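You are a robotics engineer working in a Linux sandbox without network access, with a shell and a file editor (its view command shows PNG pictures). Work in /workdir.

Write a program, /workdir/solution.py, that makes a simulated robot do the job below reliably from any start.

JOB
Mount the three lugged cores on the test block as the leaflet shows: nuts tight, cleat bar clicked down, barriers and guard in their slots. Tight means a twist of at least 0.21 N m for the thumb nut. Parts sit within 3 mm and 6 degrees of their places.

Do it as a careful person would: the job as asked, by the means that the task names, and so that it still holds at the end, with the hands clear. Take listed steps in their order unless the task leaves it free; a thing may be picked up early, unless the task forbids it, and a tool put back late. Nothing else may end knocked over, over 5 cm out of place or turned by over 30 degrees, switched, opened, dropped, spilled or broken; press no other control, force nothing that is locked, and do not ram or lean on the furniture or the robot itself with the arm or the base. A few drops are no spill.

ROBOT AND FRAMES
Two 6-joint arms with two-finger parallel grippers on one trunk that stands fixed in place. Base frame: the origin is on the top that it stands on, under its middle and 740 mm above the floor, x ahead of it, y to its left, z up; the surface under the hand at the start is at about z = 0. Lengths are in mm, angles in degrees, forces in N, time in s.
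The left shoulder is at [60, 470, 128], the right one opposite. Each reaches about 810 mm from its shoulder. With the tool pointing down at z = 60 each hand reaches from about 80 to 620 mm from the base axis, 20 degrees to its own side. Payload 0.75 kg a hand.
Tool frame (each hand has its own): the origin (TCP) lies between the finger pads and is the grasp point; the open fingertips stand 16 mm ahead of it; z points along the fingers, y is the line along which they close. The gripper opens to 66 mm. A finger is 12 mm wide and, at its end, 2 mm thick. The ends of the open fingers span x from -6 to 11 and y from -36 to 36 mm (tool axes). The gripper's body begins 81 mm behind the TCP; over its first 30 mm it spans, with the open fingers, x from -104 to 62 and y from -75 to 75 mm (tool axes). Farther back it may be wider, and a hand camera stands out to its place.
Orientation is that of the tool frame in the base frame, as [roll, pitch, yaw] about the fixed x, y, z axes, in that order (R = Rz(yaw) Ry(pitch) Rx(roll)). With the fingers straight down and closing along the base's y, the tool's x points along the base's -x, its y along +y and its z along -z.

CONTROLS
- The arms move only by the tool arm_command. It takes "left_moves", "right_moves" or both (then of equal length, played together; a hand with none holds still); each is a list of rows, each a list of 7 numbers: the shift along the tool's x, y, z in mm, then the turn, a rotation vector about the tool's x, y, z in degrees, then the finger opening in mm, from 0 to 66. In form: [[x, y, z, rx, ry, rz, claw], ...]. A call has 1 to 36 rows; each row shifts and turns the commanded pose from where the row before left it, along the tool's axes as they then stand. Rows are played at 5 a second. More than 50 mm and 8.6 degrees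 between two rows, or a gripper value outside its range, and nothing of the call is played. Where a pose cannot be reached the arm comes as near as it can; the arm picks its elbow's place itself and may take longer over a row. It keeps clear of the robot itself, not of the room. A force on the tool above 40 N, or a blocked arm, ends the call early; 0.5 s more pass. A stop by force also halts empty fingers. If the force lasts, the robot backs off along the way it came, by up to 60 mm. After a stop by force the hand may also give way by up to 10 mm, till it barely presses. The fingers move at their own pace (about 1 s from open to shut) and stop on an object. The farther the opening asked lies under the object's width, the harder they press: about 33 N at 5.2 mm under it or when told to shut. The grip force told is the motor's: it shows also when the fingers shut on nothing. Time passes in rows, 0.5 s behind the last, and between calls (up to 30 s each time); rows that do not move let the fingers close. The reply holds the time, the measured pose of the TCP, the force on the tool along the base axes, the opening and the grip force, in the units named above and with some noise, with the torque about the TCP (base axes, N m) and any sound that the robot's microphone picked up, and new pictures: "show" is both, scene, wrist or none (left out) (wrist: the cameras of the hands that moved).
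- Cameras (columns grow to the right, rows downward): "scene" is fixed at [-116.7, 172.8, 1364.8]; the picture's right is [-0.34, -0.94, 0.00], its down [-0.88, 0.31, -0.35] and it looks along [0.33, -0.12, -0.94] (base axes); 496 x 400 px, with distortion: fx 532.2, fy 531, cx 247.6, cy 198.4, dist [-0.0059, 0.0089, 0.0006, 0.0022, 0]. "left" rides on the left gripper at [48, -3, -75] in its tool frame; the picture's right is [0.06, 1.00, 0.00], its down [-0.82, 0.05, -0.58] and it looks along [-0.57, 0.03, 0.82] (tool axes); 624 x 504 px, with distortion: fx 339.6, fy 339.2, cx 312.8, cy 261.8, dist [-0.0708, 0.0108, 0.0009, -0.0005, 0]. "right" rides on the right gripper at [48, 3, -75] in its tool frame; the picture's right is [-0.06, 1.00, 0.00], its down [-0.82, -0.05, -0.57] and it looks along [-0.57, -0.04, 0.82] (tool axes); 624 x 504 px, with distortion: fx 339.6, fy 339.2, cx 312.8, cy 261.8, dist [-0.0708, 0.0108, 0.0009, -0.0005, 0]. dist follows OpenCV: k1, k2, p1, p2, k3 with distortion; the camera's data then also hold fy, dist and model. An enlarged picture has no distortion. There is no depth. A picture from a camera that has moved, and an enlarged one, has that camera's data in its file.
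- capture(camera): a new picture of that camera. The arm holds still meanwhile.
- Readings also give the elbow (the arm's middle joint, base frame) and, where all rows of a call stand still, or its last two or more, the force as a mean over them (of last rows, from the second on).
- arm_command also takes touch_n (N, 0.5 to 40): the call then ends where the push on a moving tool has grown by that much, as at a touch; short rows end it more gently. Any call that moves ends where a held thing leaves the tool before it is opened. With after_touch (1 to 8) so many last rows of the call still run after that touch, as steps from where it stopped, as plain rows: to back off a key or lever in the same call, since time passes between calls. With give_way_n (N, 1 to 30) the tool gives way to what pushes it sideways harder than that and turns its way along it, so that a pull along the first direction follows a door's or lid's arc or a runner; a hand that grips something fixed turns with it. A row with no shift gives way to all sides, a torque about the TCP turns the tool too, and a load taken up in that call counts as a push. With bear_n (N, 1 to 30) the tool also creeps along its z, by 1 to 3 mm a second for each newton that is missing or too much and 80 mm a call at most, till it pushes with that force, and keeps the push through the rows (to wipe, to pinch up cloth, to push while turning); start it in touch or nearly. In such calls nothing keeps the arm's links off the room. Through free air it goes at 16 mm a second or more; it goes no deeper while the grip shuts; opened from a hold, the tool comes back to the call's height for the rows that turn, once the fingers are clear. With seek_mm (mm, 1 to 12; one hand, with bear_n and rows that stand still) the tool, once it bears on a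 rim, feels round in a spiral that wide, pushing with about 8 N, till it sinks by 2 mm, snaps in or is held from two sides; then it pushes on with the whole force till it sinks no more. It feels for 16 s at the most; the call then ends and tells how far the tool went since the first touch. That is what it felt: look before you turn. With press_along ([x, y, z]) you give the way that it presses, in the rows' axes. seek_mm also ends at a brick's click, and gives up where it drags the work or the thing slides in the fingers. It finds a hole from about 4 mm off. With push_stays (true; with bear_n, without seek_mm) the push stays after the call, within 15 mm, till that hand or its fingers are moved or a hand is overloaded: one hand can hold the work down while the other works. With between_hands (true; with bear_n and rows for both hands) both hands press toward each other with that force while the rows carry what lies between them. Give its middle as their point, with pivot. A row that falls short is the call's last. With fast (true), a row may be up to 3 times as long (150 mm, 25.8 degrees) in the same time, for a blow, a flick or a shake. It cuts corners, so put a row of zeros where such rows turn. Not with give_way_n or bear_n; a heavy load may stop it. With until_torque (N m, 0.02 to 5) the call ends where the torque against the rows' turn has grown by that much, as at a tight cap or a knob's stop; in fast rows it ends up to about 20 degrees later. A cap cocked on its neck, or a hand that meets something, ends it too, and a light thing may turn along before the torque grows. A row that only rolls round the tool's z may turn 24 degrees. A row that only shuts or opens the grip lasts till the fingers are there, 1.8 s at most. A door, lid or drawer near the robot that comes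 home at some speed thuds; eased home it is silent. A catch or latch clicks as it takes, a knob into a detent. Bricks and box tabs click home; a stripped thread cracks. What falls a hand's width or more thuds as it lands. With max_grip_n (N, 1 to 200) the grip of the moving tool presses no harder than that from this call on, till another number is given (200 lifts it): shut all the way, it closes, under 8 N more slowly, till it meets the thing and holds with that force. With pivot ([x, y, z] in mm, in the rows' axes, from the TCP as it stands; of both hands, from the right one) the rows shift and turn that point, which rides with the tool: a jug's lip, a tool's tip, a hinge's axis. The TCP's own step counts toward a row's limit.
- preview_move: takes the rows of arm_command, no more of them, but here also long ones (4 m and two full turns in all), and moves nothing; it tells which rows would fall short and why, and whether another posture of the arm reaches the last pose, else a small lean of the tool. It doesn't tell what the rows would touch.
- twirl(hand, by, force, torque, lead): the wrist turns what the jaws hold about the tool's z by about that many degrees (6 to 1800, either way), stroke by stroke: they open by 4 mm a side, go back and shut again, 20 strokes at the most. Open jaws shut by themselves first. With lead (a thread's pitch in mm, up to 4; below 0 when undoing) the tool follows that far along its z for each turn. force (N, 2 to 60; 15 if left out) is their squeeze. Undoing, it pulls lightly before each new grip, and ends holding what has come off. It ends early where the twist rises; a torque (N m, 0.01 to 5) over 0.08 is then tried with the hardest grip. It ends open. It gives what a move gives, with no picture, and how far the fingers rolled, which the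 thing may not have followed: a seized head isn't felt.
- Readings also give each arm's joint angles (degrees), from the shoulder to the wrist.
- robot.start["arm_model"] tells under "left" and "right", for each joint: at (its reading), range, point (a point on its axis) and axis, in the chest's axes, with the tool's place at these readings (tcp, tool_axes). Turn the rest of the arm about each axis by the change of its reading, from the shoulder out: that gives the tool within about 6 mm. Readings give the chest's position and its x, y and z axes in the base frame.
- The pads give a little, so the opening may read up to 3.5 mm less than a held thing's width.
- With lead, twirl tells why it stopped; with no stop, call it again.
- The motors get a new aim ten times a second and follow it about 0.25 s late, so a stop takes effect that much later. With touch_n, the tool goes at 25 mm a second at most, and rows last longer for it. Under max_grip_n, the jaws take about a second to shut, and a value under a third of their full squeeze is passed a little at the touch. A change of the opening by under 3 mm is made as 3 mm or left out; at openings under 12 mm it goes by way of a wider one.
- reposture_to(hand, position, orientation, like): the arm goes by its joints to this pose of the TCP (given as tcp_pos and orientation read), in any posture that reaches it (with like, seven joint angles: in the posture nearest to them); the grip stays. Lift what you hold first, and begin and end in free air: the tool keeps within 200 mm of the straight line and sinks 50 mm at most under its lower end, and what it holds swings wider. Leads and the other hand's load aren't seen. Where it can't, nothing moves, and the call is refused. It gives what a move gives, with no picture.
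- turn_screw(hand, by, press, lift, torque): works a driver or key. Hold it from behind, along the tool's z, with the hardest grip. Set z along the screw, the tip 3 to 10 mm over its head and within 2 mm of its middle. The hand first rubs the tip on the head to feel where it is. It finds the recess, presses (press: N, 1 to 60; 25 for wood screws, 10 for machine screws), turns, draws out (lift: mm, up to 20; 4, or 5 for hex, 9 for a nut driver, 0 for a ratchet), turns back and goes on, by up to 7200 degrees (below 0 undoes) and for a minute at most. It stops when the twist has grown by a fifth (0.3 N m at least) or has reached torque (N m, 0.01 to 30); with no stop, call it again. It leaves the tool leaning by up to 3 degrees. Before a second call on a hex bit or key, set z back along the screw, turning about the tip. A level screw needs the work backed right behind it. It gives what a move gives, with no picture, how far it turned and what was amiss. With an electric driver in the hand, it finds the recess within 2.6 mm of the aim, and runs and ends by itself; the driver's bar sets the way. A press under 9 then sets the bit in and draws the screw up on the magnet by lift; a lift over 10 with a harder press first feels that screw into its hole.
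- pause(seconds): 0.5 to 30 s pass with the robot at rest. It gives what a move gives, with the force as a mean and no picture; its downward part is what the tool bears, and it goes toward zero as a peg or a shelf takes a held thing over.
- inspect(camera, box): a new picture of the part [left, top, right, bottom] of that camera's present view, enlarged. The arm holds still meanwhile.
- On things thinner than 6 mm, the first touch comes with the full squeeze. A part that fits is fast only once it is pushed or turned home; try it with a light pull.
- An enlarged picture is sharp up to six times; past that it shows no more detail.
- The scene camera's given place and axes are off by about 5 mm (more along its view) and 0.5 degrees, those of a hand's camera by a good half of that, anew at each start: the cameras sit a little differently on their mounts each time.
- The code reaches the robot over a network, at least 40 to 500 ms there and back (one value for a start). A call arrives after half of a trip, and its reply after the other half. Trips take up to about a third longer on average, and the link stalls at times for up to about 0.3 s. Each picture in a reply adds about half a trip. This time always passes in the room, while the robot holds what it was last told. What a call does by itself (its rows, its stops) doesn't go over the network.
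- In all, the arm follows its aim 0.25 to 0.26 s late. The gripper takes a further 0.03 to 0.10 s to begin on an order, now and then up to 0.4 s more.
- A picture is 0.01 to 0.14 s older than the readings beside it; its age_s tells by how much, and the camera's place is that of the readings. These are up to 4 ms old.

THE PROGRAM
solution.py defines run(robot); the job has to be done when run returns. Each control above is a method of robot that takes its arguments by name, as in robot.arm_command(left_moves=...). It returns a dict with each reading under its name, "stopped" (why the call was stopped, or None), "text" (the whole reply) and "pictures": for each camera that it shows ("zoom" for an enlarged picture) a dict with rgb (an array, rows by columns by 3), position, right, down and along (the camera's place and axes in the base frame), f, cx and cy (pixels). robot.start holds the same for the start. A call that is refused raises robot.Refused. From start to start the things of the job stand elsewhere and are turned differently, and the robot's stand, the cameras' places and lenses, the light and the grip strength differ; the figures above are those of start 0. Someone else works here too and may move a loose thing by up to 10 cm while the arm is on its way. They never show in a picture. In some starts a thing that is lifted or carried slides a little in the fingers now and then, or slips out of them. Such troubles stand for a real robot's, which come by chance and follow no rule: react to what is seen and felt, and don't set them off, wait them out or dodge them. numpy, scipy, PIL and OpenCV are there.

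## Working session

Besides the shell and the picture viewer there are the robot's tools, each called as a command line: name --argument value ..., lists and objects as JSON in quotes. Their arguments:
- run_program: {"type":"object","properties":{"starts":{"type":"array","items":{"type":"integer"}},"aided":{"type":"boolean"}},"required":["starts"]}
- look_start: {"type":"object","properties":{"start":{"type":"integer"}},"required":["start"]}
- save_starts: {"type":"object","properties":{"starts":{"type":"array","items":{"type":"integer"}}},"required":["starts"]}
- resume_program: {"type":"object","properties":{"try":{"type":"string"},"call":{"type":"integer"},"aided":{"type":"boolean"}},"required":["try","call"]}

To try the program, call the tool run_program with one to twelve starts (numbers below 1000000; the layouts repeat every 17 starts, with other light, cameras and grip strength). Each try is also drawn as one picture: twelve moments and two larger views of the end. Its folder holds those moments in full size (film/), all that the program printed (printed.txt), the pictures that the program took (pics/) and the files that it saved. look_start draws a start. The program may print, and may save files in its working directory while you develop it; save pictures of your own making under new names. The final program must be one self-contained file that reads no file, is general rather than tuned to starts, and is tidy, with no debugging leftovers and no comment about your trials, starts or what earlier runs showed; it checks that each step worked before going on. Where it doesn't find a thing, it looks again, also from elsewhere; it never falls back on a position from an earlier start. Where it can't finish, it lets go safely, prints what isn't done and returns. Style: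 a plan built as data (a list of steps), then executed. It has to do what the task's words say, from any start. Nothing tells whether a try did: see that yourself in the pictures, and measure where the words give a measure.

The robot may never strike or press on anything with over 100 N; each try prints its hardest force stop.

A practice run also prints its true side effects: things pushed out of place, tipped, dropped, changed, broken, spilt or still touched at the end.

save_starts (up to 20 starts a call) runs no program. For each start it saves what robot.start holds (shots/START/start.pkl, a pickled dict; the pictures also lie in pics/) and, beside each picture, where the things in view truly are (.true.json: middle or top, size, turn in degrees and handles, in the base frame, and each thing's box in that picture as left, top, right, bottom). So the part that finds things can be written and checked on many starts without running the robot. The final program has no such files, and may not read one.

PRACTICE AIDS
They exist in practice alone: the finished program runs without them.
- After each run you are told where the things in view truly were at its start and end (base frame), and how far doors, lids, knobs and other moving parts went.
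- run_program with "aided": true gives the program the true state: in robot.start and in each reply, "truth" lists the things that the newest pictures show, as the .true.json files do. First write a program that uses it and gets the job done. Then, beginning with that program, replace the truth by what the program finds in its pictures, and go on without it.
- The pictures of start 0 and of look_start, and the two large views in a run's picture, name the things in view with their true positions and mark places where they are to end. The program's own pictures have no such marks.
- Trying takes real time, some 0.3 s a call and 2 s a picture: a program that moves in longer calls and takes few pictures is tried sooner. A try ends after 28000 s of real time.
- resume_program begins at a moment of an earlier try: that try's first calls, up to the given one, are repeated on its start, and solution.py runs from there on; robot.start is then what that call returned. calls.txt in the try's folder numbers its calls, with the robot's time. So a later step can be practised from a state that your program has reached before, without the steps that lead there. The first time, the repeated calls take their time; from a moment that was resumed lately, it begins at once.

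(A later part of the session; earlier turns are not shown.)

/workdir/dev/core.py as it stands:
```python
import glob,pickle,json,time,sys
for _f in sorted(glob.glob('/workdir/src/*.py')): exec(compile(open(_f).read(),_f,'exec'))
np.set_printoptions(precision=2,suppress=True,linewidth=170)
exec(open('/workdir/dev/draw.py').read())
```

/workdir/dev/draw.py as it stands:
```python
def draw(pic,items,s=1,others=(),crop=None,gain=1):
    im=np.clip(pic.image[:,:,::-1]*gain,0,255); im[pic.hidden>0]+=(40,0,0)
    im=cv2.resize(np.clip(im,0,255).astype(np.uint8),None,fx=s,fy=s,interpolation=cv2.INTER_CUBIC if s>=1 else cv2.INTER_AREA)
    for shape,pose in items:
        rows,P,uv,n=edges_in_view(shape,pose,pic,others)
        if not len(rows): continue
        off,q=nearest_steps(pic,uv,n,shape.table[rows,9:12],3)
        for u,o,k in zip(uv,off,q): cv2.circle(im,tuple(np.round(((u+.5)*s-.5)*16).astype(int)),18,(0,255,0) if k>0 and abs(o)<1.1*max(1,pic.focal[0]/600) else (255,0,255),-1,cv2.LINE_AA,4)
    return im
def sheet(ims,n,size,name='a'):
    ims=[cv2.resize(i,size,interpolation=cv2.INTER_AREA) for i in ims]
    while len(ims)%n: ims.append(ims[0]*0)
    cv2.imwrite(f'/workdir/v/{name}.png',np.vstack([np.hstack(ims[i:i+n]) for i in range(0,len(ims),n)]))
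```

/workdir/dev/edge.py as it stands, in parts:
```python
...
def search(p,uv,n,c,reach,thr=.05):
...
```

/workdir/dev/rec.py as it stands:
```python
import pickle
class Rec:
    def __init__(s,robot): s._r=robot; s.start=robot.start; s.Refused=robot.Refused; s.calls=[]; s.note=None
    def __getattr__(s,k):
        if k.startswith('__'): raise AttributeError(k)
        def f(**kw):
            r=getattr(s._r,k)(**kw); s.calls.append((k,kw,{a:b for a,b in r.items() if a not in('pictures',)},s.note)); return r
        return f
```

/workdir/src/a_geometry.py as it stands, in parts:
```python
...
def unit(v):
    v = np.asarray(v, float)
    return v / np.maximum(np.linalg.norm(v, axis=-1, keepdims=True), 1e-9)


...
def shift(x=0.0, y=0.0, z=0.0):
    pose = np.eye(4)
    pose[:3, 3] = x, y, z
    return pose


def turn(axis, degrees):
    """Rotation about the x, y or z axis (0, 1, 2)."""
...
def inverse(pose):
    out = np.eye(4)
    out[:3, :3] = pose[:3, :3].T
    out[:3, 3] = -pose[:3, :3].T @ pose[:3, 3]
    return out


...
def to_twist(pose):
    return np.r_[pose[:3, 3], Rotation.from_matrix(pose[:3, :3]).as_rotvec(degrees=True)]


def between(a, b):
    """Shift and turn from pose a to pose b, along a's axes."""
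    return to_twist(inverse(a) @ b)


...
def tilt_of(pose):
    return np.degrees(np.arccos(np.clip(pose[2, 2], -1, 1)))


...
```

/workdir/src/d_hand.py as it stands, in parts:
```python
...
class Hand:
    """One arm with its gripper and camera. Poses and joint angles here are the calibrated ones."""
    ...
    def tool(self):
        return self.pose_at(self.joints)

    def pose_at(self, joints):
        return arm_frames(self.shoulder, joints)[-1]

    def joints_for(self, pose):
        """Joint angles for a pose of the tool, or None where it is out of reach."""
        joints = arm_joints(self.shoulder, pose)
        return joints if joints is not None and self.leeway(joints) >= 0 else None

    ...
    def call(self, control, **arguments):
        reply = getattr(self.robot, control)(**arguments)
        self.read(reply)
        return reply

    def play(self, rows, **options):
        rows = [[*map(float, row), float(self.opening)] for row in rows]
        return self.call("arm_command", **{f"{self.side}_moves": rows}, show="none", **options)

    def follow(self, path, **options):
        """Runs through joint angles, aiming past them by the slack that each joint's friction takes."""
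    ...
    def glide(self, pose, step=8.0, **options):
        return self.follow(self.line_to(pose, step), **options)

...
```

run_program --starts '[0,3,10,9]' --aided true

```text
start 0: the program ran to its end; ended at 67 s after 96 calls; force stops 0; side effects: none; picture: runs/010_start0/film.png
truly, at the start (base frame, mm): lugged core middle [351.0, 230.0, 9.0], turned -73.0 degrees; lugged core middle [132.0, 240.0, 9.0], turned -168.0 degrees; lugged core middle [364.0, 359.0, 9.0], turned -110.0 degrees; phase barrier middle [362.0, -231.0, 42.0], turned -66.0 degrees; phase barrier middle [387.0, -285.0, 42.0], turned -66.0 degrees; terminal guard middle [326.0, 19.0, 47.0], turned -170.0 degrees; thumb nut middle [470.0, -98.0, 9.0], turned -129.0 degrees; thumb nut middle [316.0, -426.0, 9.0], turned -156.0 degrees; thumb nut middle [130.0, -335.0, 9.0], turned -39.0 degrees; cleat bar middle [480.0, -241.0, 12.0], turned 83.0 degrees; slotted plywood holder middle [374.0, -258.0, 13.0], turned -66.0 degrees; leaflet middle [674.0, 36.0, 133.0], turned -90.0 degrees
truly, at the end (base frame, mm): lugged core middle [351.0, 230.0, 9.0], turned -73.0 degrees; lugged core middle [132.0, 240.0, 9.0], turned -168.0 degrees; lugged core middle [364.0, 359.0, 9.0], turned -110.0 degrees; phase barrier middle [362.0, -231.0, 42.0], turned -66.0 degrees; phase barrier middle [387.0, -285.0, 42.0], turned -66.0 degrees; terminal guard middle [326.0, 19.0, 47.0], turned -170.0 degrees; thumb nut middle [470.0, -98.0, 9.0], turned -129.0 degrees; thumb nut middle [316.0, -426.0, 9.0], turned -156.0 degrees; thumb nut middle [130.0, -335.0, 9.0], turned -39.0 degrees; cleat bar middle [480.0, -241.0, 12.0], turned 83.0 degrees; slotted plywood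 holder middle [374.0, -258.0, 13.0], turned -66.0 degrees

start 3: the program ran to its end; ended at 64 s after 96 calls; force stops 0; side effects: none; picture: runs/010_start3/film.png
truly, at the start (base frame, mm): lugged core middle [388.0, -152.0, 9.0], turned -145.0 degrees; lugged core middle [235.0, -220.0, 9.0], turned 60.0 degrees; lugged core middle [226.0, -390.0, 9.0], turned -2.0 degrees; phase barrier middle [66.0, 258.0, 42.0], turned 87.0 degrees; phase barrier middle [70.0, 318.0, 42.0], turned 87.0 degrees; terminal guard middle [15.0, -216.0, 47.0], turned 92.0 degrees; thumb nut middle [320.0, -25.0, 9.0], turned -76.0 degrees; thumb nut middle [27.0, 117.0, 9.0], turned -46.0 degrees; thumb nut middle [354.0, 378.0, 9.0], turned -34.0 degrees; cleat bar middle [420.0, 206.0, 12.0], turned -91.0 degrees; slotted plywood holder middle [68.0, 288.0, 13.0], turned 87.0 degrees
truly, at the end (base frame, mm): lugged core middle [388.0, -152.0, 9.0], turned -145.0 degrees; lugged core middle [235.0, -220.0, 9.0], turned 60.0 degrees; lugged core middle [226.0, -390.0, 9.0], turned -2.0 degrees; phase barrier middle [66.0, 258.0, 42.0], turned 87.0 degrees; phase barrier middle [70.0, 318.0, 42.0], turned 87.0 degrees; terminal guard middle [15.0, -216.0, 47.0], turned 92.0 degrees; thumb nut middle [320.0, -25.0, 9.0], turned -76.0 degrees; thumb nut middle [27.0, 117.0, 9.0], turned -46.0 degrees; thumb nut middle [354.0, 378.0, 9.0], turned -34.0 degrees; cleat bar middle [420.0, 206.0, 12.0], turned -91.0 degrees; slotted plywood holder middle [68.0, 288.0, 13.0], turned 87.0 degrees

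start 10: the program ran to its end; ended at 66 s after 94 calls; force stops 0; side effects: none; picture: runs/010_start10/film.png
truly, at the start (base frame, mm): lugged core middle [252.0, 126.0, 9.0], turned -53.0 degrees; lugged core middle [116.0, 271.0, 9.0], turned 40.0 degrees; lugged core middle [251.0, 280.0, 9.0], turned -5.0 degrees; phase barrier middle [276.0, -302.0, 42.0], turned -85.0 degrees; phase barrier middle [281.0, -361.0, 42.0], turned -85.0 degrees; terminal guard middle [408.0, 197.0, 47.0], turned -108.0 degrees; thumb nut middle [78.0, -46.0, 9.0], turned 147.0 degrees; thumb nut middle [34.0, -331.0, 9.0], turned -93.0 degrees; thumb nut middle [10.0, -115.0, 9.0], turned 70.0 degrees; cleat bar middle [386.0, -501.0, 12.0], turned 134.0 degrees; leaflet middle [518.0, -183.0, 133.0], turned -83.0 degrees; slotted plywood holder middle [278.0, -331.0, 13.0], turned -85.0 degrees
truly, at the end (base frame, mm): lugged core middle [252.0, 126.0, 9.0], turned -53.0 degrees; lugged core middle [116.0, 271.0, 9.0], turned 40.0 degrees; lugged core middle [251.0, 280.0, 9.0], turned -5.0 degrees; phase barrier middle [276.0, -302.0, 42.0], turned -85.0 degrees; phase barrier middle [281.0, -361.0, 42.0], turned -85.0 degrees; terminal guard middle [408.0, 197.0, 47.0], turned -108.0 degrees; thumb nut middle [78.0, -46.0, 9.0], turned 147.0 degrees; thumb nut middle [34.0, -331.0, 9.0], turned -93.0 degrees; thumb nut middle [10.0, -115.0, 9.0], turned 70.0 degrees; cleat bar middle [386.0, -501.0, 12.0], turned 134.0 degrees; slotted plywood holder middle [278.0, -331.0, 13.0], turned -85.0 degrees; leaflet middle [518.0, -183.0, 133.0], turned -83.0 degrees

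start 9: the program ran to its end; ended at 78 s after 92 calls; force stops 0; side effects: none; picture: runs/010_start9/film.png
truly, at the start (base frame, mm): lugged core middle [502.0, -45.0, 9.0], turned -14.0 degrees; lugged core middle [132.0, 189.0, 9.0], turned -92.0 degrees; lugged core middle [168.0, 303.0, 9.0], turned -106.0 degrees; phase barrier middle [367.0, -182.0, 42.0], turned -92.0 degrees; phase barrier middle [364.0, -242.0, 42.0], turned -92.0 degrees; terminal guard middle [491.0, 401.0, 47.0], turned -109.0 degrees; thumb nut middle [169.0, 1.0, 9.0], turned 164.0 degrees; thumb nut middle [269.0, -226.0, 9.0], turned -24.0 degrees; thumb nut middle [43.0, -243.0, 9.0], turned -2.0 degrees; cleat bar middle [469.0, -293.0, 12.0], turned 77.0 degrees; slotted plywood holder middle [365.0, -212.0, 13.0], turned -92.0 degrees; leaflet middle [650.0, 20.0, 133.0], turned -90.0 degrees
truly, at the end (base frame, mm): lugged core middle [502.0, -45.0, 9.0], turned -14.0 degrees; lugged core middle [132.0, 189.0, 9.0], turned -92.0 degrees; lugged core middle [168.0, 303.0, 9.0], turned -106.0 degrees; phase barrier middle [367.0, -182.0, 42.0], turned -92.0 degrees; phase barrier middle [364.0, -242.0, 42.0], turned -92.0 degrees; terminal guard middle [491.0, 401.0, 47.0], turned -109.0 degrees; thumb nut middle [169.0, 1.0, 9.0], turned 164.0 degrees; thumb nut middle [269.0, -226.0, 9.0], turned -24.0 degrees; thumb nut middle [43.0, -243.0, 9.0], turned -2.0 degrees; cleat bar middle [469.0, -293.0, 12.0], turned 77.0 degrees; leaflet middle [650.0, 20.0, 133.0], turned -90.0 degrees; slotted plywood holder middle [365.0, -212.0, 13.0], turned -92.0 degrees
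```

```bash
cd /workdir/dev && cat > t4.py <<'E'
from core import *
import re,collections
ims=[]
for st in (0,3,10,9):
    L=pickle.load(open(f'../runs/010_start{st}/log.pkl','rb')); ims.append(L['scene']['rgb'][:,:,::-1])
    S=L['servo']
    for it in range(3):
        e=np.array([s[6] for s in S if s[1]==it]); print(st,it,'rms xyz',np.sqrt((e**2).mean(0)),'max',abs(e).max(0))
    W=np.array([s[4]-s[2] for s in S]); G=np.array([s[5]-s[2] for s in S]); S0=np.array([s[3] for s in S])
    rev=(W*S0<0)&(abs(W)>.07); same=(W*S0>0)&(abs(W)>.07); E=(G-W)*np.sign(W)
    print('   overshoot rev',np.array([E[rev[:,j],j].mean() for j in range(6)]),np.array([E[rev[:,j],j].std() for j in range(6)]),'\n   same',np.array([E[same[:,j],j].mean() for j in range(6)]),np.array([E[same[:,j],j].std() for j in range(6)]))
    c=collections.Counter(re.sub(r'[-\d.]+','#',t)[:230] for _,_,_,t in L['pole'])
    if st==0: print(*c.most_common(3),sep='\n')
sheet(ims,4,(496,400))
E
python3 -W ignore t4.py 2>&1 | head -c 4000
```

```text
0 0 rms xyz [0.76 1.17 0.97] max [1.28 2.5  1.47]
0 1 rms xyz [0.49 0.96 0.9 ] max [0.86 2.19 1.83]
0 2 rms xyz [0.45 0.4  0.74] max [0.88 0.62 1.33]
   overshoot rev [-0.14 -0.04 -0.06 -0.04  0.07 -0.05] [0.08 0.15 0.13 0.11 0.2  0.13] 
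   same [-0.07  0.03 -0.    0.08  0.02 -0.04] [0.07 0.12 0.12 0.11 0.2  0.21]
("right hand would fall short: row #, # (row #: the arm would meet the robot's body; short by # mm and # degrees; no clear posture reaches the last pose from here)", 20)
("right hand would fall short: row # (row #: the arm would meet the robot's body; short by # mm and # degrees; no clear posture reaches the last pose from here; it does with the tool turned by [#, #, #] degrees about the base axes)", 19)
('every row is in reach', 9)
3 0 rms xyz [1.36 1.38 1.23] max [2.09 2.53 1.8 ]
3 1 rms xyz [0.68 0.61 1.16] max [1.04 0.97 2.56]
3 2 rms xyz [1.29 0.9  1.4 ] max [2.21 1.58 2.13]
   overshoot rev [-0.22  0.03 -0.07  0.12  0.13 -0.14] [0.08 0.13 0.16 0.1  0.25 0.12] 
   same [-0.03  0.03  0.    0.02  0.08 -0.05] [0.14 0.13 0.28 0.16 0.21 0.36]
10 0 rms xyz [0.56 1.09 0.66] max [1.19 2.45 1.18]
10 1 rms xyz [0.53 0.51 1.15] max [1.02 0.76 2.38]
10 2 rms xyz [0.72 0.37 0.87] max [1.38 0.7  1.6 ]
   overshoot rev [-0.14 -0.12 -0.09  0.1   0.06  0.04] [0.12 0.12 0.16 0.17 0.15 0.14] 
   same [-0.01  0.01 -0.02 -0.01  0.04  0.05] [0.09 0.13 0.09 0.15 0.15 0.23]
9 0 rms xyz [1.2  1.16 0.77] max [2.14 2.4  1.7 ]
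9 1 rms xyz [0.43 0.83 0.59] max [0.97 1.29 1.12]
9 2 rms xyz [1.13 1.   0.47] max [2.78 1.93 0.83]
   overshoot rev [-0.15 -0.1  -0.05  0.04  0.11  0.02] [0.1  0.09 0.17 0.12 0.21 0.19] 
   same [0.02 0.1  0.18 0.03 0.17 0.01] [0.2  0.11 0.27 0.12 0.2  0.24]
```

View /workdir/v/a.png

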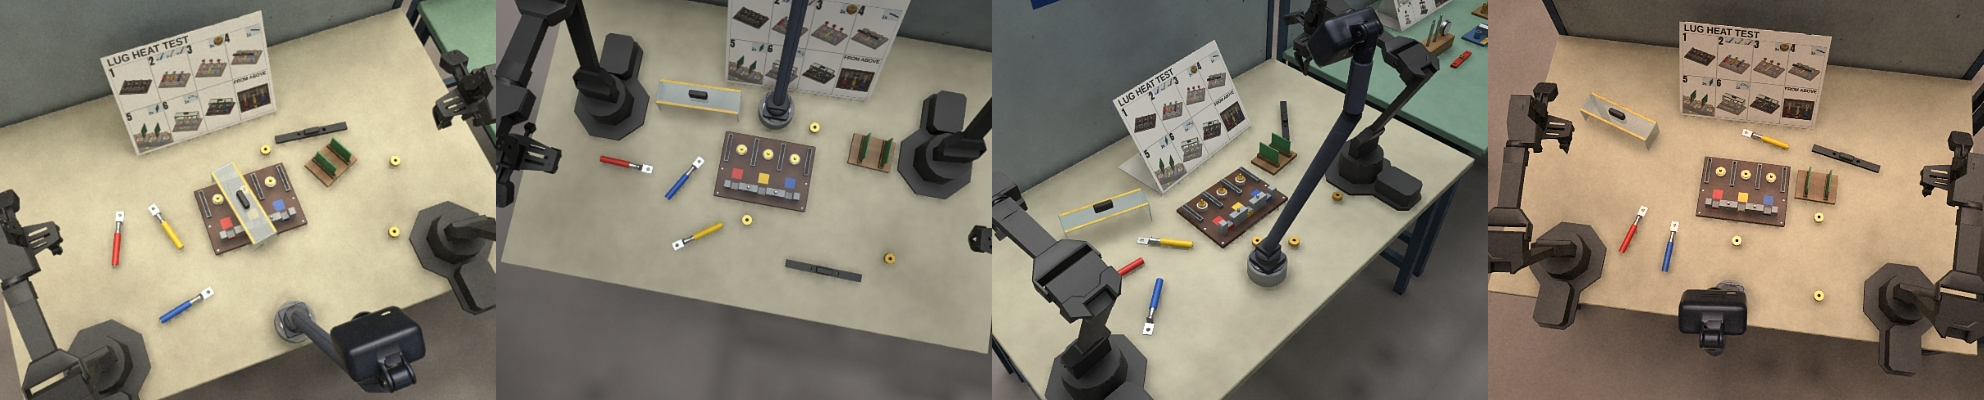

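```bash
cd /workdir/dev && cat > t5.py <<'E'
from core import *
import re
class R: pass
D=[]
for st in (0,3,10,9):
    L=pickle.load(open(f'../runs/010_start{st}/log.pkl','rb')); r=R(); r.start=L['start']; H={s:Hand(r,s) for s in ('left','right')}
    for s,T,path,t in L['pole']:
        m=re.search(r'short: row ([\d, to]+)',t); rows=[int(x) for x in re.findall(r'\d+',m.group(1))] if m else []
        if m and 'body' not in t: continue
        first=min(rows) if rows else 99
        for k,P in enumerate(path[3:],4):
            if k>first: break
            D.append((H[s],P,k==first,t))
print(len(D),sum(d[2] for d in D)); print([d[3] for d in D if d[2] and 'short by' in d[3]][3][:400])
import cv2
im=np.full((700,1400,3),255,np.uint8)
for h,P,bad,t in D:
    if tilt_of(P@DOWN)>8: continue
    o=inverse(P)@[0,0,P[2,3],1]; c=(0,0,255) if bad else (0,160,0)
    cv2.circle(im,(int(350+o[0]*1.2),int(350+o[1]*1.2)),3,c,-1)
    w=P[:3,3]-200*P[:3,2]; cv2.circle(im,(int(1050+w[0]*1.2),int(350-w[1]*h.sign*1.2)),3,c,-1)
for x in (350,1050):
    for r in (50,100,150,200): cv2.circle(im,(x,350),int(r*1.2),(180,180,180),1)
cv2.imwrite('../v/a.png',im)
E
python3 t5.py 2>&1 | head -c 2000
cd .. && cat > solution.py <<'E'
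import sys; sys.path.insert(0,'/workdir/dev')
from core import *
from rec import Rec
def jmove(h,pose):
    q=h.joints_for(pose); n=int(abs(q-h.joints).max()/4)+1; return h.follow(list(np.linspace(h.joints,q,n+1)[1:]))
def run(robot):
    robot=Rec(robot); H=[Hand(robot,s) for s in ('left','right')]; out={'start':robot.start,'n':[]}
    for h in H:
        p=h.tool[:3,3]; d=p[:2]-h.shoulder[:2]; q=h.shoulder[:2]+unit(d)*min(260,np.linalg.norm(d))
        h.glide(shift(*q,260)@DOWN,30); jmove(h,shift(290,490*h.sign,260)@DOWN)
    r=robot.capture(camera='scene'); out['scene']=r['pictures']['scene']; out['truth']=r.get('truth'); out['joints']=[h.joints for h in H]
    out['wrist']=[robot.capture(camera=h.side)['pictures'][h.side] for h in H]
    h=H[0]; base=shift(330,100,150)@DOWN; jmove(h,shift(z=60)@base); h.glide(base,10)
    for name,rows,kw in (('zero1',[[0]*6],{}),('zero4',[[0]*6]*4,{}),('down',[[0,0,1.5,0,0,0],[0]*6],{}),('side',[[0,.7,0,0,0,0],[0]*6],{}),('downT',[[0,0,1,0,0,0],[0]*6],dict(touch_n=20))):
        for k in range(10): h.play(rows,**kw); out['n'].append((name,h.readings,to_twist(inverse(base)@h.tool),h.reply['left_ft_force']))
    for k in range(6): h.call('pause',seconds=.5); out['n'].append(('pause',h.readings,to_twist(inverse(base)@h.tool),h.reply['left_ft_force']))
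    out['calls']=robot.calls; pickle.dump(out,open('log.pkl','wb'))
E
```

```text
793 188
right hand would fall short: row 6, 7 (row 6: the arm would meet the robot's body; short by 94.0 mm and 14.0 degrees; no clear posture reaches the last pose from here)
```

View /workdir/v/a.png

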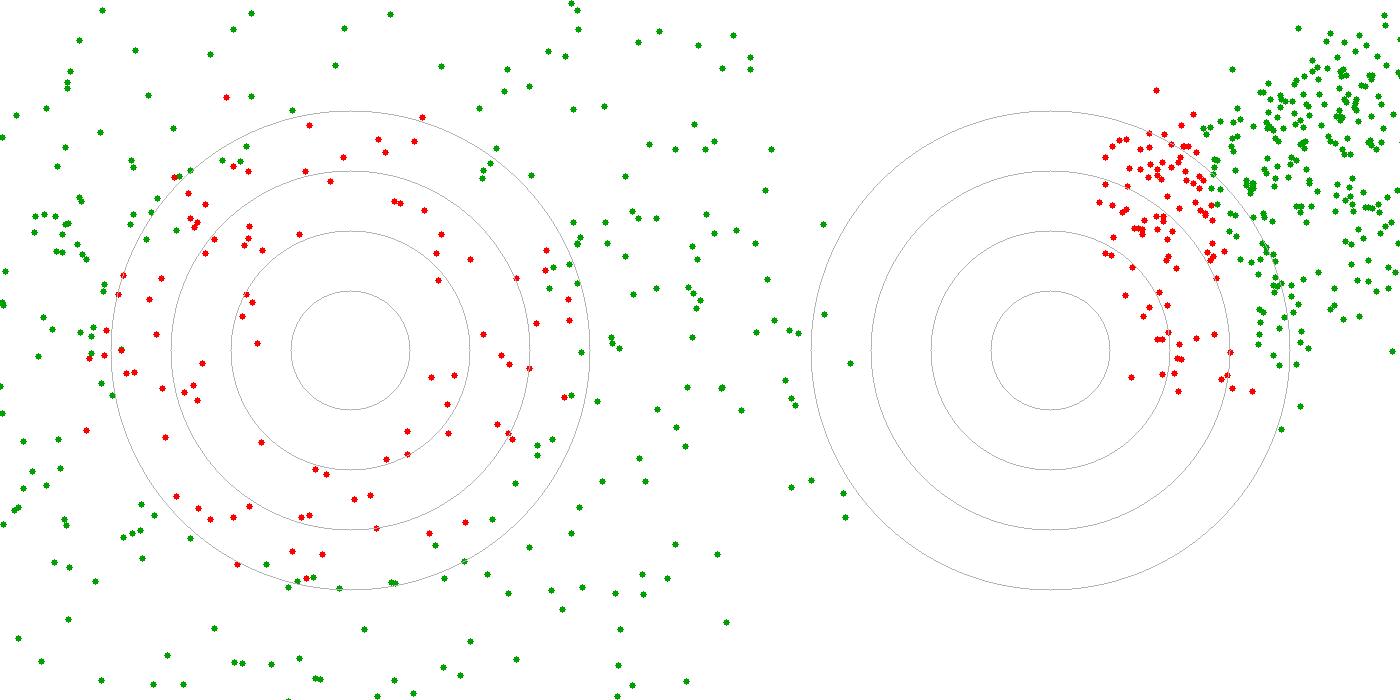

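run_program --starts '[5,6]' --aided true

```text
start 5: the program ran to its end; ended at 94 s after 65 calls; force stops 0; side effects: none; picture: runs/011_start5/film.png
truly, at the start (base frame, mm): lugged core middle [308.0, 343.0, 9.0], turned 93.0 degrees; lugged core middle [245.0, 414.0, 9.0], turned -87.0 degrees; lugged core middle [206.0, 521.0, 9.0], turned -28.0 degrees; phase barrier middle [258.0, -72.0, 42.0], turned -77.0 degrees; phase barrier middle [271.0, -130.0, 42.0], turned -77.0 degrees; terminal guard middle [465.0, 565.0, 47.0], turned -10.0 degrees; thumb nut middle [288.0, -206.0, 9.0], turned -70.0 degrees; thumb nut middle [106.0, -94.0, 9.0], turned 140.0 degrees; thumb nut middle [176.0, -145.0, 9.0], turned 93.0 degrees; cleat bar middle [449.0, 144.0, 12.0], turned 113.0 degrees; slotted plywood holder middle [264.0, -101.0, 13.0], turned -77.0 degrees; leaflet middle [634.0, 180.0, 133.0], turned -90.0 degrees
truly, at the end (base frame, mm): lugged core middle [308.0, 343.0, 9.0], turned 93.0 degrees; lugged core middle [245.0, 414.0, 9.0], turned -87.0 degrees; lugged core middle [206.0, 521.0, 9.0], turned -28.0 degrees; phase barrier middle [258.0, -72.0, 42.0], turned -77.0 degrees; phase barrier middle [271.0, -130.0, 42.0], turned -77.0 degrees; terminal guard middle [465.0, 565.0, 47.0], turned -10.0 degrees; thumb nut middle [288.0, -206.0, 9.0], turned -70.0 degrees; thumb nut middle [106.0, -94.0, 9.0], turned 140.0 degrees; thumb nut middle [176.0, -145.0, 9.0], turned 93.0 degrees; cleat bar middle [449.0, 144.0, 12.0], turned 113.0 degrees; slotted plywood holder middle [264.0, -101.0, 13.0], turned -77.0 degrees; leaflet middle [634.0, 180.0, 133.0], turned -90.0 degrees

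start 6: the program ran to its end; ended at 72 s after 65 calls; force stops 0; side effects: none; picture: runs/011_start6/film.png
truly, at the start (base frame, mm): lugged core middle [117.0, -71.0, 9.0], turned -160.0 degrees; lugged core middle [287.0, 130.0, 9.0], turned -113.0 degrees; lugged core middle [141.0, 217.0, 9.0], turned -141.0 degrees; phase barrier middle [393.0, -321.0, 42.0], turned -93.0 degrees; phase barrier middle [389.0, -380.0, 42.0], turned -93.0 degrees; terminal guard middle [485.0, 112.0, 47.0], turned 96.0 degrees; thumb nut middle [118.0, -270.0, 9.0], turned -132.0 degrees; thumb nut middle [244.0, -332.0, 9.0], turned -119.0 degrees; thumb nut middle [490.0, -160.0, 9.0], turned 18.0 degrees; cleat bar middle [336.0, -243.0, 12.0], turned 1.0 degrees; slotted plywood holder middle [391.0, -350.0, 13.0], turned -93.0 degrees; leaflet middle [662.0, -147.0, 133.0], turned -96.0 degrees
truly, at the end (base frame, mm): lugged core middle [117.0, -71.0, 9.0], turned -160.0 degrees; lugged core middle [287.0, 130.0, 9.0], turned -113.0 degrees; lugged core middle [141.0, 217.0, 9.0], turned -141.0 degrees; phase barrier middle [393.0, -321.0, 42.0], turned -93.0 degrees; phase barrier middle [389.0, -380.0, 42.0], turned -93.0 degrees; terminal guard middle [485.0, 112.0, 47.0], turned 96.0 degrees; thumb nut middle [118.0, -270.0, 9.0], turned -132.0 degrees; thumb nut middle [244.0, -332.0, 9.0], turned -119.0 degrees; thumb nut middle [490.0, -160.0, 9.0], turned 18.0 degrees; cleat bar middle [336.0, -243.0, 12.0], turned 1.0 degrees; slotted plywood holder middle [391.0, -350.0, 13.0], turned -93.0 degrees; leaflet middle [662.0, -147.0, 133.0], turned -96.0 degrees
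```

```bash
cd /workdir/dev && cat > t6.py <<'E'
from core import *
for st in (5,6):
    L=pickle.load(open(f'../runs/011_start{st}/log.pkl','rb'))['n']
    for name in ('zero1','zero4','down','side','downT','pause'):
        Q=np.array([x[1] for x in L if x[0]==name]); T=np.array([x[2] for x in L if x[0]==name]); F=np.array([x[3] for x in L if x[0]==name]); n=len(Q); A=np.c_[np.ones(n),np.arange(n)]
        f=lambda Y:(Y-A@np.linalg.lstsq(A,Y,rcond=None)[0]).std(0)
        print(st,name,'q',f(Q),'T',f(T),'slope',np.linalg.lstsq(A,T,rcond=None)[0][1,:3],'F',f(F))
    print(np.array([x[2] for x in L if x[0]=='zero4'])[:,:2].T)
E
python3 t6.py | head -c 3500
cd .. && cat > solution.py <<'E'
import sys; sys.path.insert(0,'/workdir/dev')
from core import *
from rec import Rec
def jmove(h,pose):
    q=h.joints_for(pose); n=int(abs(q-h.joints).max()/4)+1; return h.follow(list(np.linspace(h.joints,q,n+1)[1:]))
def run(robot):
    H=[Hand(robot,s) for s in ('left','right')]; out={'start':robot.start,'pole':[]}
    for h in H:
        p=h.tool[:3,3]; d=p[:2]-h.shoulder[:2]; q=h.shoulder[:2]+unit(d)*min(260,np.linalg.norm(d))
        h.glide(shift(*q,260)@DOWN,30); jmove(h,shift(290,490*h.sign,260)@DOWN)
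    r=robot.capture(camera='scene'); out['scene']=r['pictures']['scene']; out['truth']=r.get('truth'); out['joints']=[h.joints for h in H]
    out['wrist']=[robot.capture(camera=h.side)['pictures'][h.side] for h in H]
    h=H[0]; jmove(h,shift(300,200,200)@DOWN); A=h.pose_at(h.readings+h.slack)
    for y in (-60,0,50,100,150,200,250,300):
        for z,yaw,lean,ly in ((18,0,0,0),(18,-90,0,0),(18,-180,0,0),(18,60,0,0),(100,0,0,0),(200,0,0,0),(18,0,20,0),(18,0,40,0),(18,-90,40,0),(18,-90,0,30),(18,-60,0,50)):
            Rm=turn(1,lean)@turn(0,-ly)@turn(2,yaw)@DOWN
            path=[shift(290,150,100)@turn(2,yaw/2)@DOWN,shift(250,y,z)@Rm]+[shift(250-10*k,y,z)@Rm for k in range(1,31)]
            r=robot.preview_move(left_moves=[[*map(float,between(a,b)),40] for a,b in itertools.pairwise([A]+path)])
            out['pole'].append((y,z,yaw,lean,ly,path,r['text']))
    pickle.dump(out,open('log.pkl','wb'))
E
```

```text
5 zero1 q [0.01 0.01 0.01 0.01 0.03 0.01] T [0.05 0.05 0.08 0.01 0.01 0.01] slope [-0.    0.08  0.2 ] F [0.57 0.47 0.35]
5 zero4 q [0.01 0.01 0.01 0.01 0.02 0.02] T [0.04 0.04 0.1  0.01 0.01 0.02] slope [0.01 0.06 0.13] F [0.37 0.39 0.55]
5 down q [0.01 0.01 0.1  0.01 0.1  0.  ] T [0.1  0.15 0.48 0.04 0.02 0.01] slope [0.03 0.06 1.27] F [0.83 1.26 0.6 ]
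5 side q [0.04 0.02 0.07 0.01 0.06 0.04] T [0.3  0.21 0.36 0.05 0.03 0.02] slope [0.05 0.63 0.9 ] F [0.54 0.92 0.48]
5 downT q [0.01 0.01 0.03 0.01 0.05 0.01] T [0.09 0.13 0.23 0.04 0.03 0.01] slope [-0.08  0.02  0.54] F [0.46 0.56 0.31]
5 pause q [0.01 0.01 0.02 0.01 0.01 0.02] T [0.05 0.09 0.05 0.02 0.01 0.01] slope [0.05 0.17 0.15] F [0.39 0.32 0.27]
[[-2.66 -2.61 -2.49 -2.54 -2.53 -2.52 -2.54 -2.54 -2.49 -2.5 ]
 [ 0.2   0.27  0.2   0.37  0.42  0.45  0.6   0.6   0.67  0.74]]
6 zero1 q [0.01 0.01 0.01 0.01 0.01 0.02] T [0.03 0.04 0.08 0.01 0.01 0.01] slope [ 0.09  0.01 -0.01] F [0.45 0.49 0.61]
6 zero4 q [0.01 0.01 0.01 0.01 0.02 0.01] T [0.08 0.04 0.1  0.01 0.02 0.01] slope [ 0.09 -0.   -0.12] F [0.64 0.3  0.51]
6 down q [0.01 0.01 0.14 0.01 0.05 0.01] T [0.37 0.41 0.65 0.09 0.07 0.01] slope [ 0.04 -0.05  1.15] F [0.96 1.34 0.74]
6 side q [0.01 0.02 0.07 0.01 0.04 0.04] T [0.14 0.19 0.39 0.04 0.04 0.04] slope [0.3  0.49 0.81] F [0.36 0.92 0.38]
6 downT q [0.01 0.01 0.06 0.01 0.08 0.01] T [0.1  0.08 0.31 0.02 0.02 0.01] slope [-0.01  0.08  0.69] F [0.32 0.37 0.46]
6 pause q [0.   0.01 0.02 0.01 0.01 0.  ] T [0.02 0.03 0.04 0.   0.01 0.  ] slope [0.02 0.07 0.05] F [0.3  0.47 0.43]
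[[0.11 0.19 0.14 0.16 0.3  0.38 0.54 0.64 0.87 0.87]
 [0.25 0.24 0.3  0.23 0.17 0.16 0.21 0.21 0.25 0.25]]
```

run_program --starts '[7]' --aided true

```text
start 7: the program ran to its end; ended at 22 s after 96 calls; force stops 0; side effects: none; picture: runs/012_start7/film.png
truly, at the start (base frame, mm): lugged core middle [482.0, 135.0, 9.0], turned -14.0 degrees; lugged core middle [202.0, 175.0, 9.0], turned -9.0 degrees; lugged core middle [409.0, 277.0, 9.0], turned 60.0 degrees; phase barrier middle [347.0, -92.0, 42.0], turned -78.0 degrees; phase barrier middle [360.0, -151.0, 42.0], turned -78.0 degrees; terminal guard middle [493.0, 498.0, 47.0], turned -22.0 degrees; thumb nut middle [450.0, -250.0, 9.0], turned -6.0 degrees; thumb nut middle [191.0, -178.0, 9.0], turned 143.0 degrees; thumb nut middle [144.0, 77.0, 9.0], turned 9.0 degrees; cleat bar middle [136.0, -302.0, 12.0], turned -47.0 degrees; slotted plywood holder middle [353.0, -121.0, 13.0], turned -78.0 degrees; leaflet middle [650.0, 77.0, 133.0], turned -89.0 degrees
truly, at the end (base frame, mm): lugged core middle [482.0, 135.0, 9.0], turned -14.0 degrees; lugged core middle [202.0, 175.0, 9.0], turned -9.0 degrees; lugged core middle [409.0, 277.0, 9.0], turned 60.0 degrees; phase barrier middle [347.0, -92.0, 42.0], turned -78.0 degrees; phase barrier middle [360.0, -151.0, 42.0], turned -78.0 degrees; terminal guard middle [493.0, 498.0, 47.0], turned -22.0 degrees; thumb nut middle [450.0, -250.0, 9.0], turned -6.0 degrees; thumb nut middle [191.0, -178.0, 9.0], turned 143.0 degrees; thumb nut middle [144.0, 77.0, 9.0], turned 9.0 degrees; cleat bar middle [136.0, -302.0, 12.0], turned -47.0 degrees; leaflet middle [650.0, 77.0, 133.0], turned -89.0 degrees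; slotted plywood holder middle [353.0, -121.0, 13.0], turned -78.0 degrees
```

```bash
cd /workdir/dev && cat > t7.py <<'E'
from core import *
import re
L=pickle.load(open(glob.glob('../runs/012_start7/log.pkl')[0],'rb'))['pole']
tab={}
for y,z,yaw,lean,ly,path,t in L:
    m=re.search(r'\(row (\d+): ([^;]*)',t)
    tab.setdefault((z,yaw,lean,ly),[]).append('   ok' if not m else '%4d%s'%(path[int(m.group(1))-1][0,3],'b' if 'body' in m.group(2) else '?'))
for k,v in tab.items(): print('%-20s'%str(k),*v)
print({re.sub(r'[-\d.]+','#',m.group(2)) for *_,t in L for m in [re.search(r'\(row (\d+): ([^;]*)',t)] if m}); print(L[12][-1][:500])
E
python3 t7.py | head -c 3500
```

```text
(18, 0, 0, 0)         180b  160b  150b  140b  130b  120b  110b  100b
(18, -90, 0, 0)       180b  160b  150b  140b  130b  120b  110b  100b
(18, -180, 0, 0)      180b  160b  150b  140b  130b  120b  110b  100b
(18, 60, 0, 0)        180b  160b  150b  140b  130b  120b  110b   90b
(100, 0, 0, 0)        180b  160b  150b  140b  130b  120b  110b  100b
(200, 0, 0, 0)        250?  170b  150b  140b  130b  120b  110b  100b
(18, 0, 20, 0)        110b  100b   80b   70b   60b   50b   40b   40b
(18, 0, 40, 0)        250?   50b   60b   20b    0b  -10b  -20b   40b
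(18, -90, 40, 0)      250?   80b   60b   10b    0b  -10b  -20b  -30b
(18, -90, 0, 30)      150b  140b  130b  120b  110b   90b   80b  150b
(18, -60, 0, 50)      140b  130b  120b  110b   90b   80b  140b  180b
{'joint # at its end (# is at the shoulder)', "the arm would meet the robot's body", 'the arm is stretched'}
left hand would fall short: row 11, 12, 13, 14, 15, 16, 17, 18, 19, 20, 21, 22, 23, 24, 25, 26, 27, 28, 29, 30, 31, 32 (row 11: the arm would meet the robot's body; short by 13.0 mm and 0.0 degrees; no clear posture reaches the last pose from here)
```

```bash
cd /workdir && python3 - <<'E'
import pickle
S=pickle.load(open('shots/3/start.pkl','rb'))
for s in ('left','right'):
    m=S['arm_model'][s]; print(s,[(j['at'],j['range']) for j in m['joints']] if 'joints' in m else str(m)[:900])
import numpy as np
np.set_printoptions(precision=2,suppress=True,linewidth=170)
L=pickle.load(open('runs/011_start6/log.pkl','rb'))['n']
Q=np.array([x[1] for x in L]); print(np.diff(Q,axis=0)[19:50].T)
E
cat > solution.py <<'E'
import sys; sys.path.insert(0,'/workdir/dev')
from core import *
from rec import Rec
def jmove(h,pose):
    q=h.joints_for(pose); n=int(abs(q-h.joints).max()/4)+1; return h.follow(list(np.linspace(h.joints,q,n+1)[1:]))
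def run(robot):
    H=[Hand(robot,s) for s in ('left','right')]; out={'start':robot.start,'pole':[]}
    for h in H:
        p=h.tool[:3,3]; d=p[:2]-h.shoulder[:2]; q=h.shoulder[:2]+unit(d)*min(260,np.linalg.norm(d))
        h.glide(shift(*q,260)@DOWN,30); jmove(h,shift(290,490*h.sign,260)@DOWN)
    r=robot.capture(camera='scene'); out['scene']=r['pictures']['scene']; out['truth']=r.get('truth'); out['joints']=[h.joints for h in H]
    out['wrist']=[robot.capture(camera=h.side)['pictures'][h.side] for h in H]
    for h in H:
      A=h.pose_at(h.readings+h.slack)
      for q1,q2 in ((-90,160),(-70,150),(-50,130),(-20,130),(0,140),(10,100),(40,70),(-20,30),(-50,60),(-90,40)):
        for sg in (1,-1):
            q=np.array([0,q1,q2,0,70,0.]); Q=list(np.linspace(h.joints,q,4)[1:])+[q+[-h.sign*sg*w,0,0,0,0,0] for w in np.r_[25,50,np.arange(66,175,3.6)][:33]]
            path=[h.pose_at(j) for j in Q]
            r=robot.preview_move(**{h.side+'_moves':[[*map(float,between(a,b)),40] for a,b in itertools.pairwise([A]+path)]})
            out['pole'].append((h.side,q1,q2,sg,Q,r['text']))
    pickle.dump(out,open('log.pkl','wb'))
E
```

```text
left {'at': [50.52, 9.19, 0.0, 77.31, 0.02, 94.79, 50.18], 'range': [[-175.0, 175.0], [-104.0, 70.0], [0.0, 0.0], [2.0, 178.0], [-175.0, 175.0], [-105.0, 126.0], [-175.0, 175.0]], 'point': [[60.0, 470.0, -48.0], [60.0, 470.0, 0.0], [60.0, 470.0, 0.0], [127.8, 387.7, 286.7], [254.8, 233.6, 298.9], [318.2, 156.5, 305.0], [316.7, 158.3, 200.3]], 'axis': [[0.0, 0.0, -1.0], [0.7718, 0.6358, 0.0], [0.0, 0.0, 0.0], [0.7718, 0.6358, 0.0], [-0.6346, 0.7704, -0.0611], [0.7719, 0.6358, -0.0003], [0.0146, -0.0172, 0.9997]], 'slides': [False, False, False, False, False, False, False], 'tcp': [315.4, 160.0, 105.3], 'tool_axes': [[-0.9999, 0.005, 0.0139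], [0.0052, 0.9998, 0.0171], [-0.0138, 0.0172, -0.9998]]}
right {'at': [60.54, 18.42, 0.0, 53.75, 0.11, 109.17, 60.01], 'range': [[-175.0, 175.0], [-104.0, 70.0], [0.0, 0.0], [2.0, 178.0], [-175.0, 175.0], [-105.0, 126.0], [-175.0, 175.0]], 'point': [[60.0, -470.0, -48.0], [60.0, -470.0, 0.0], [60.0, -470.0, 0.0], [134.4, -338.3, 265.9], [228.0, -172.5, 327.1], [274.9, -89.6, 357.7], [273.5, -91.6, 253.0]], 'axis': [[0.0, 0.0, 1.0], [-0.8707, 0.4918, 0.0], [0.0, 0.0, 0.0], [-0.8707, 0.4918, 0.0], [0.4682, 0.8289, 0.3063], [-0.871, 0.4913, 0.0019], [-0.0131, -0.0193, -0.9997]], 'slides': [False, False, False, False, False, False, False], 'tcp': [272.3, -93.5, 158.0], 'tool_axes': [[-0.9999, -0.0091, 0.0125], [-0.0093, 0.9998, -0.0192], [-0.0123, -0.0193, -0.9997]]}
[[ 0.   -0.   -0.    0.01 -0.   -0.03 -0.01 -0.01  0.   -0.01 -0.   -0.01  0.01  0.01  0.01 -0.01  0.    0.02  0.01  0.01  0.    0.01 -0.01  0.04 -0.03 -0.    0.05
   0.   -0.    0.01  0.01]
 [-0.01  0.04  0.01 -0.02 -0.   -0.02  0.01  0.   -0.02  0.03 -0.02 -0.    0.    0.01 -0.05  0.01 -0.03  0.01 -0.03 -0.07 -0.06  0.01 -0.05 -0.02 -0.   -0.01 -0.05
   0.   -0.02  0.   -0.01]
 [ 0.01 -0.05  0.09  0.29  0.03  0.61  0.13  0.17  0.33  0.2   0.06  0.18  0.01  0.21  0.23  0.12  0.31  0.26  0.05  0.15  0.16  0.01  0.33  0.15  0.24  0.12  0.1
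   0.17  0.08  0.23  0.02]
 [-0.02  0.02 -0.01  0.   -0.01  0.   -0.01  0.01  0.   -0.   -0.    0.    0.    0.01 -0.   -0.01  0.02 -0.02  0.    0.    0.01  0.    0.   -0.   -0.01  0.03 -0.03
  -0.   -0.   -0.02  0.  ]
 [-0.08 -0.37 -0.18 -0.29 -0.2  -0.38 -0.2  -0.32 -0.35 -0.22 -0.03 -0.02  0.   -0.11 -0.08  0.01 -0.18 -0.02 -0.02 -0.08 -0.22 -0.07 -0.41 -0.17 -0.24 -0.18 -0.1
  -0.21 -0.07 -0.27  0.01]
 [ 0.   -0.   -0.04  0.   -0.   -0.01 -0.06 -0.    0.   -0.   -0.    0.04  0.   -0.04  0.01 -0.   -0.    0.07  0.    0.1   0.    0.   -0.    0.02 -0.01 -0.    0.02
  -0.   -0.    0.01  0.  ]]
```

run_program --starts '[8]' --aided true

```text
start 8: the program ran to its end; ended at 29 s after 47 calls; force stops 0; side effects: none; picture: runs/013_start8/film.png
truly, at the start (base frame, mm): lugged core middle [370.0, 201.0, 9.0], turned -75.0 degrees; lugged core middle [332.0, 270.0, 9.0], turned -95.0 degrees; lugged core middle [207.0, 412.0, 9.0], turned 133.0 degrees; phase barrier middle [286.0, -214.0, 42.0], turned -110.0 degrees; phase barrier middle [266.0, -270.0, 42.0], turned -110.0 degrees; terminal guard middle [495.0, 391.0, 47.0], turned 74.0 degrees; thumb nut middle [204.0, -11.0, 9.0], turned 15.0 degrees; thumb nut middle [162.0, -244.0, 9.0], turned -93.0 degrees; thumb nut middle [172.0, -149.0, 9.0], turned 83.0 degrees; cleat bar middle [481.0, -97.0, 12.0], turned 71.0 degrees; slotted plywood holder middle [276.0, -242.0, 13.0], turned -110.0 degrees; leaflet middle [665.0, -6.0, 133.0], turned -89.0 degrees
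truly, at the end (base frame, mm): lugged core middle [370.0, 201.0, 9.0], turned -75.0 degrees; lugged core middle [332.0, 270.0, 9.0], turned -95.0 degrees; lugged core middle [207.0, 412.0, 9.0], turned 133.0 degrees; phase barrier middle [286.0, -214.0, 42.0], turned -110.0 degrees; phase barrier middle [266.0, -270.0, 42.0], turned -110.0 degrees; terminal guard middle [495.0, 391.0, 47.0], turned 74.0 degrees; thumb nut middle [204.0, -11.0, 9.0], turned 15.0 degrees; thumb nut middle [162.0, -244.0, 9.0], turned -93.0 degrees; thumb nut middle [172.0, -149.0, 9.0], turned 83.0 degrees; cleat bar middle [481.0, -97.0, 12.0], turned 71.0 degrees; slotted plywood holder middle [276.0, -242.0, 13.0], turned -110.0 degrees
```

```bash
cd /workdir/dev && cat > t7.py <<'E'
from core import *
import re
L=pickle.load(open(glob.glob('../runs/013_start8/log.pkl')[0],'rb'))['pole']
for s,q1,q2,sg,Q,t in L:
    m=re.search(r'short: row ([\d, ]+)\(row \d+: ([^;]*);(.*)',t)
    if not m: print(s,q1,q2,sg,t[:60]); continue
    rows=[int(x) for x in re.findall(r'\d+',m.group(1))]; print(s,q1,q2,sg,round(Q[rows[0]-1][0]),round(Q[rows[-1]-1][0]),m.group(2)[-22:],'|',m.group(3)[30:100])
E
python3 t7.py | head -c 4500
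```

```text
left -90 160 1 0 -174  meet the robot's body | es; no clear posture reaches the last pose from here)
left -90 160 -1 0 174  meet the robot's body | es; no clear posture reaches the last pose from here)
left -70 150 1 -80 -174  meet the robot's body | es; no clear posture reaches the last pose from here)
left -70 150 -1 70 174  meet the robot's body | es; no clear posture reaches the last pose from here)
left -50 130 1 -80 -174  meet the robot's body | ees; no clear posture reaches the last pose from here)
left -50 130 -1 70 174  meet the robot's body | ees; no clear posture reaches the last pose from here)
left -20 130 1 -80 -174  meet the robot's body | ees; no clear posture reaches the last pose from here)
left -20 130 -1 70 174  meet the robot's body | ees; no clear posture reaches the last pose from here)
left 0 140 1 -80 -174  meet the robot's body | es; no clear posture reaches the last pose from here)
left 0 140 -1 70 174  meet the robot's body | ees; no clear posture reaches the last pose from here)
left 10 100 1 -80 -174  meet the robot's body | ees; no clear posture reaches the last pose from here)
left 10 100 -1 70 174  meet the robot's body | ees; no clear posture reaches the last pose from here)
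left 40 70 1 -80 -174  meet the robot's body | ees; no clear posture reaches the last pose from here)
left 40 70 -1 66 174  meet the robot's body | es; no clear posture reaches the last pose from here)
left -20 30 1 -25 -88 the arm is stretched | ees; another posture of the arm reaches the last pose)
left -20 30 -1 50 66  meet the robot's body | ees; another posture of the arm reaches the last pose)
left -50 60 1 -80 -174  meet the robot's body | es; no clear posture reaches the last pose from here; it does with the
left -50 60 -1 70 174  meet the robot's body | es; no clear posture reaches the last pose from here; it does with the
left -90 40 1 0 -174  meet the robot's body | grees; no clear posture reaches the last pose from here; it does with 
left -90 40 -1 0 174  meet the robot's body | grees; no clear posture reaches the last pose from here; it does with 
right -90 160 1 0 174  meet the robot's body | es; no clear posture reaches the last pose from here)
right -90 160 -1 0 -174  meet the robot's body | es; no clear posture reaches the last pose from here)
right -70 150 1 80 174  meet the robot's body | es; no clear posture reaches the last pose from here)
right -70 150 -1 -70 -174  meet the robot's body | es; no clear posture reaches the last pose from here)
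right -50 130 1 80 174  meet the robot's body | ees; no clear posture reaches the last pose from here)
right -50 130 -1 -70 -174  meet the robot's body | ees; no clear posture reaches the last pose from here)
right -20 130 1 80 174  meet the robot's body | ees; no clear posture reaches the last pose from here)
right -20 130 -1 -70 -174  meet the robot's body | ees; no clear posture reaches the last pose from here)
right 0 140 1 80 174  meet the robot's body | es; no clear posture reaches the last pose from here)
right 0 140 -1 -70 -174  meet the robot's body | ees; no clear posture reaches the last pose from here)
right 10 100 1 80 174  meet the robot's body | ees; no clear posture reaches the last pose from here)
right 10 100 -1 -70 -174  meet the robot's body | ees; no clear posture reaches the last pose from here)
right 40 70 1 80 174  meet the robot's body | ees; no clear posture reaches the last pose from here)
right 40 70 -1 -66 -174  meet the robot's body | es; no clear posture reaches the last pose from here)
right -20 30 1 66 95  meet the robot's body | rees; another posture of the arm reaches the last pose)
right -20 30 -1 -66 -98  meet the robot's body | ees; another posture of the arm reaches the last pose)
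right -50 60 1 80 174  meet the robot's body | es; no clear posture reaches the last pose from here; it does with the
right -50 60 -1 -70 -174  meet the robot's body | es; no clear posture reaches the last pose from here; it does with the
right -90 40 1 0 174  meet the robot's body | grees; no clear posture reaches the last pose from here; it does with 
right -90 40 -1 0 -174  meet the robot's body | grees; no clear posture reaches the last pose from here; it does with 
```

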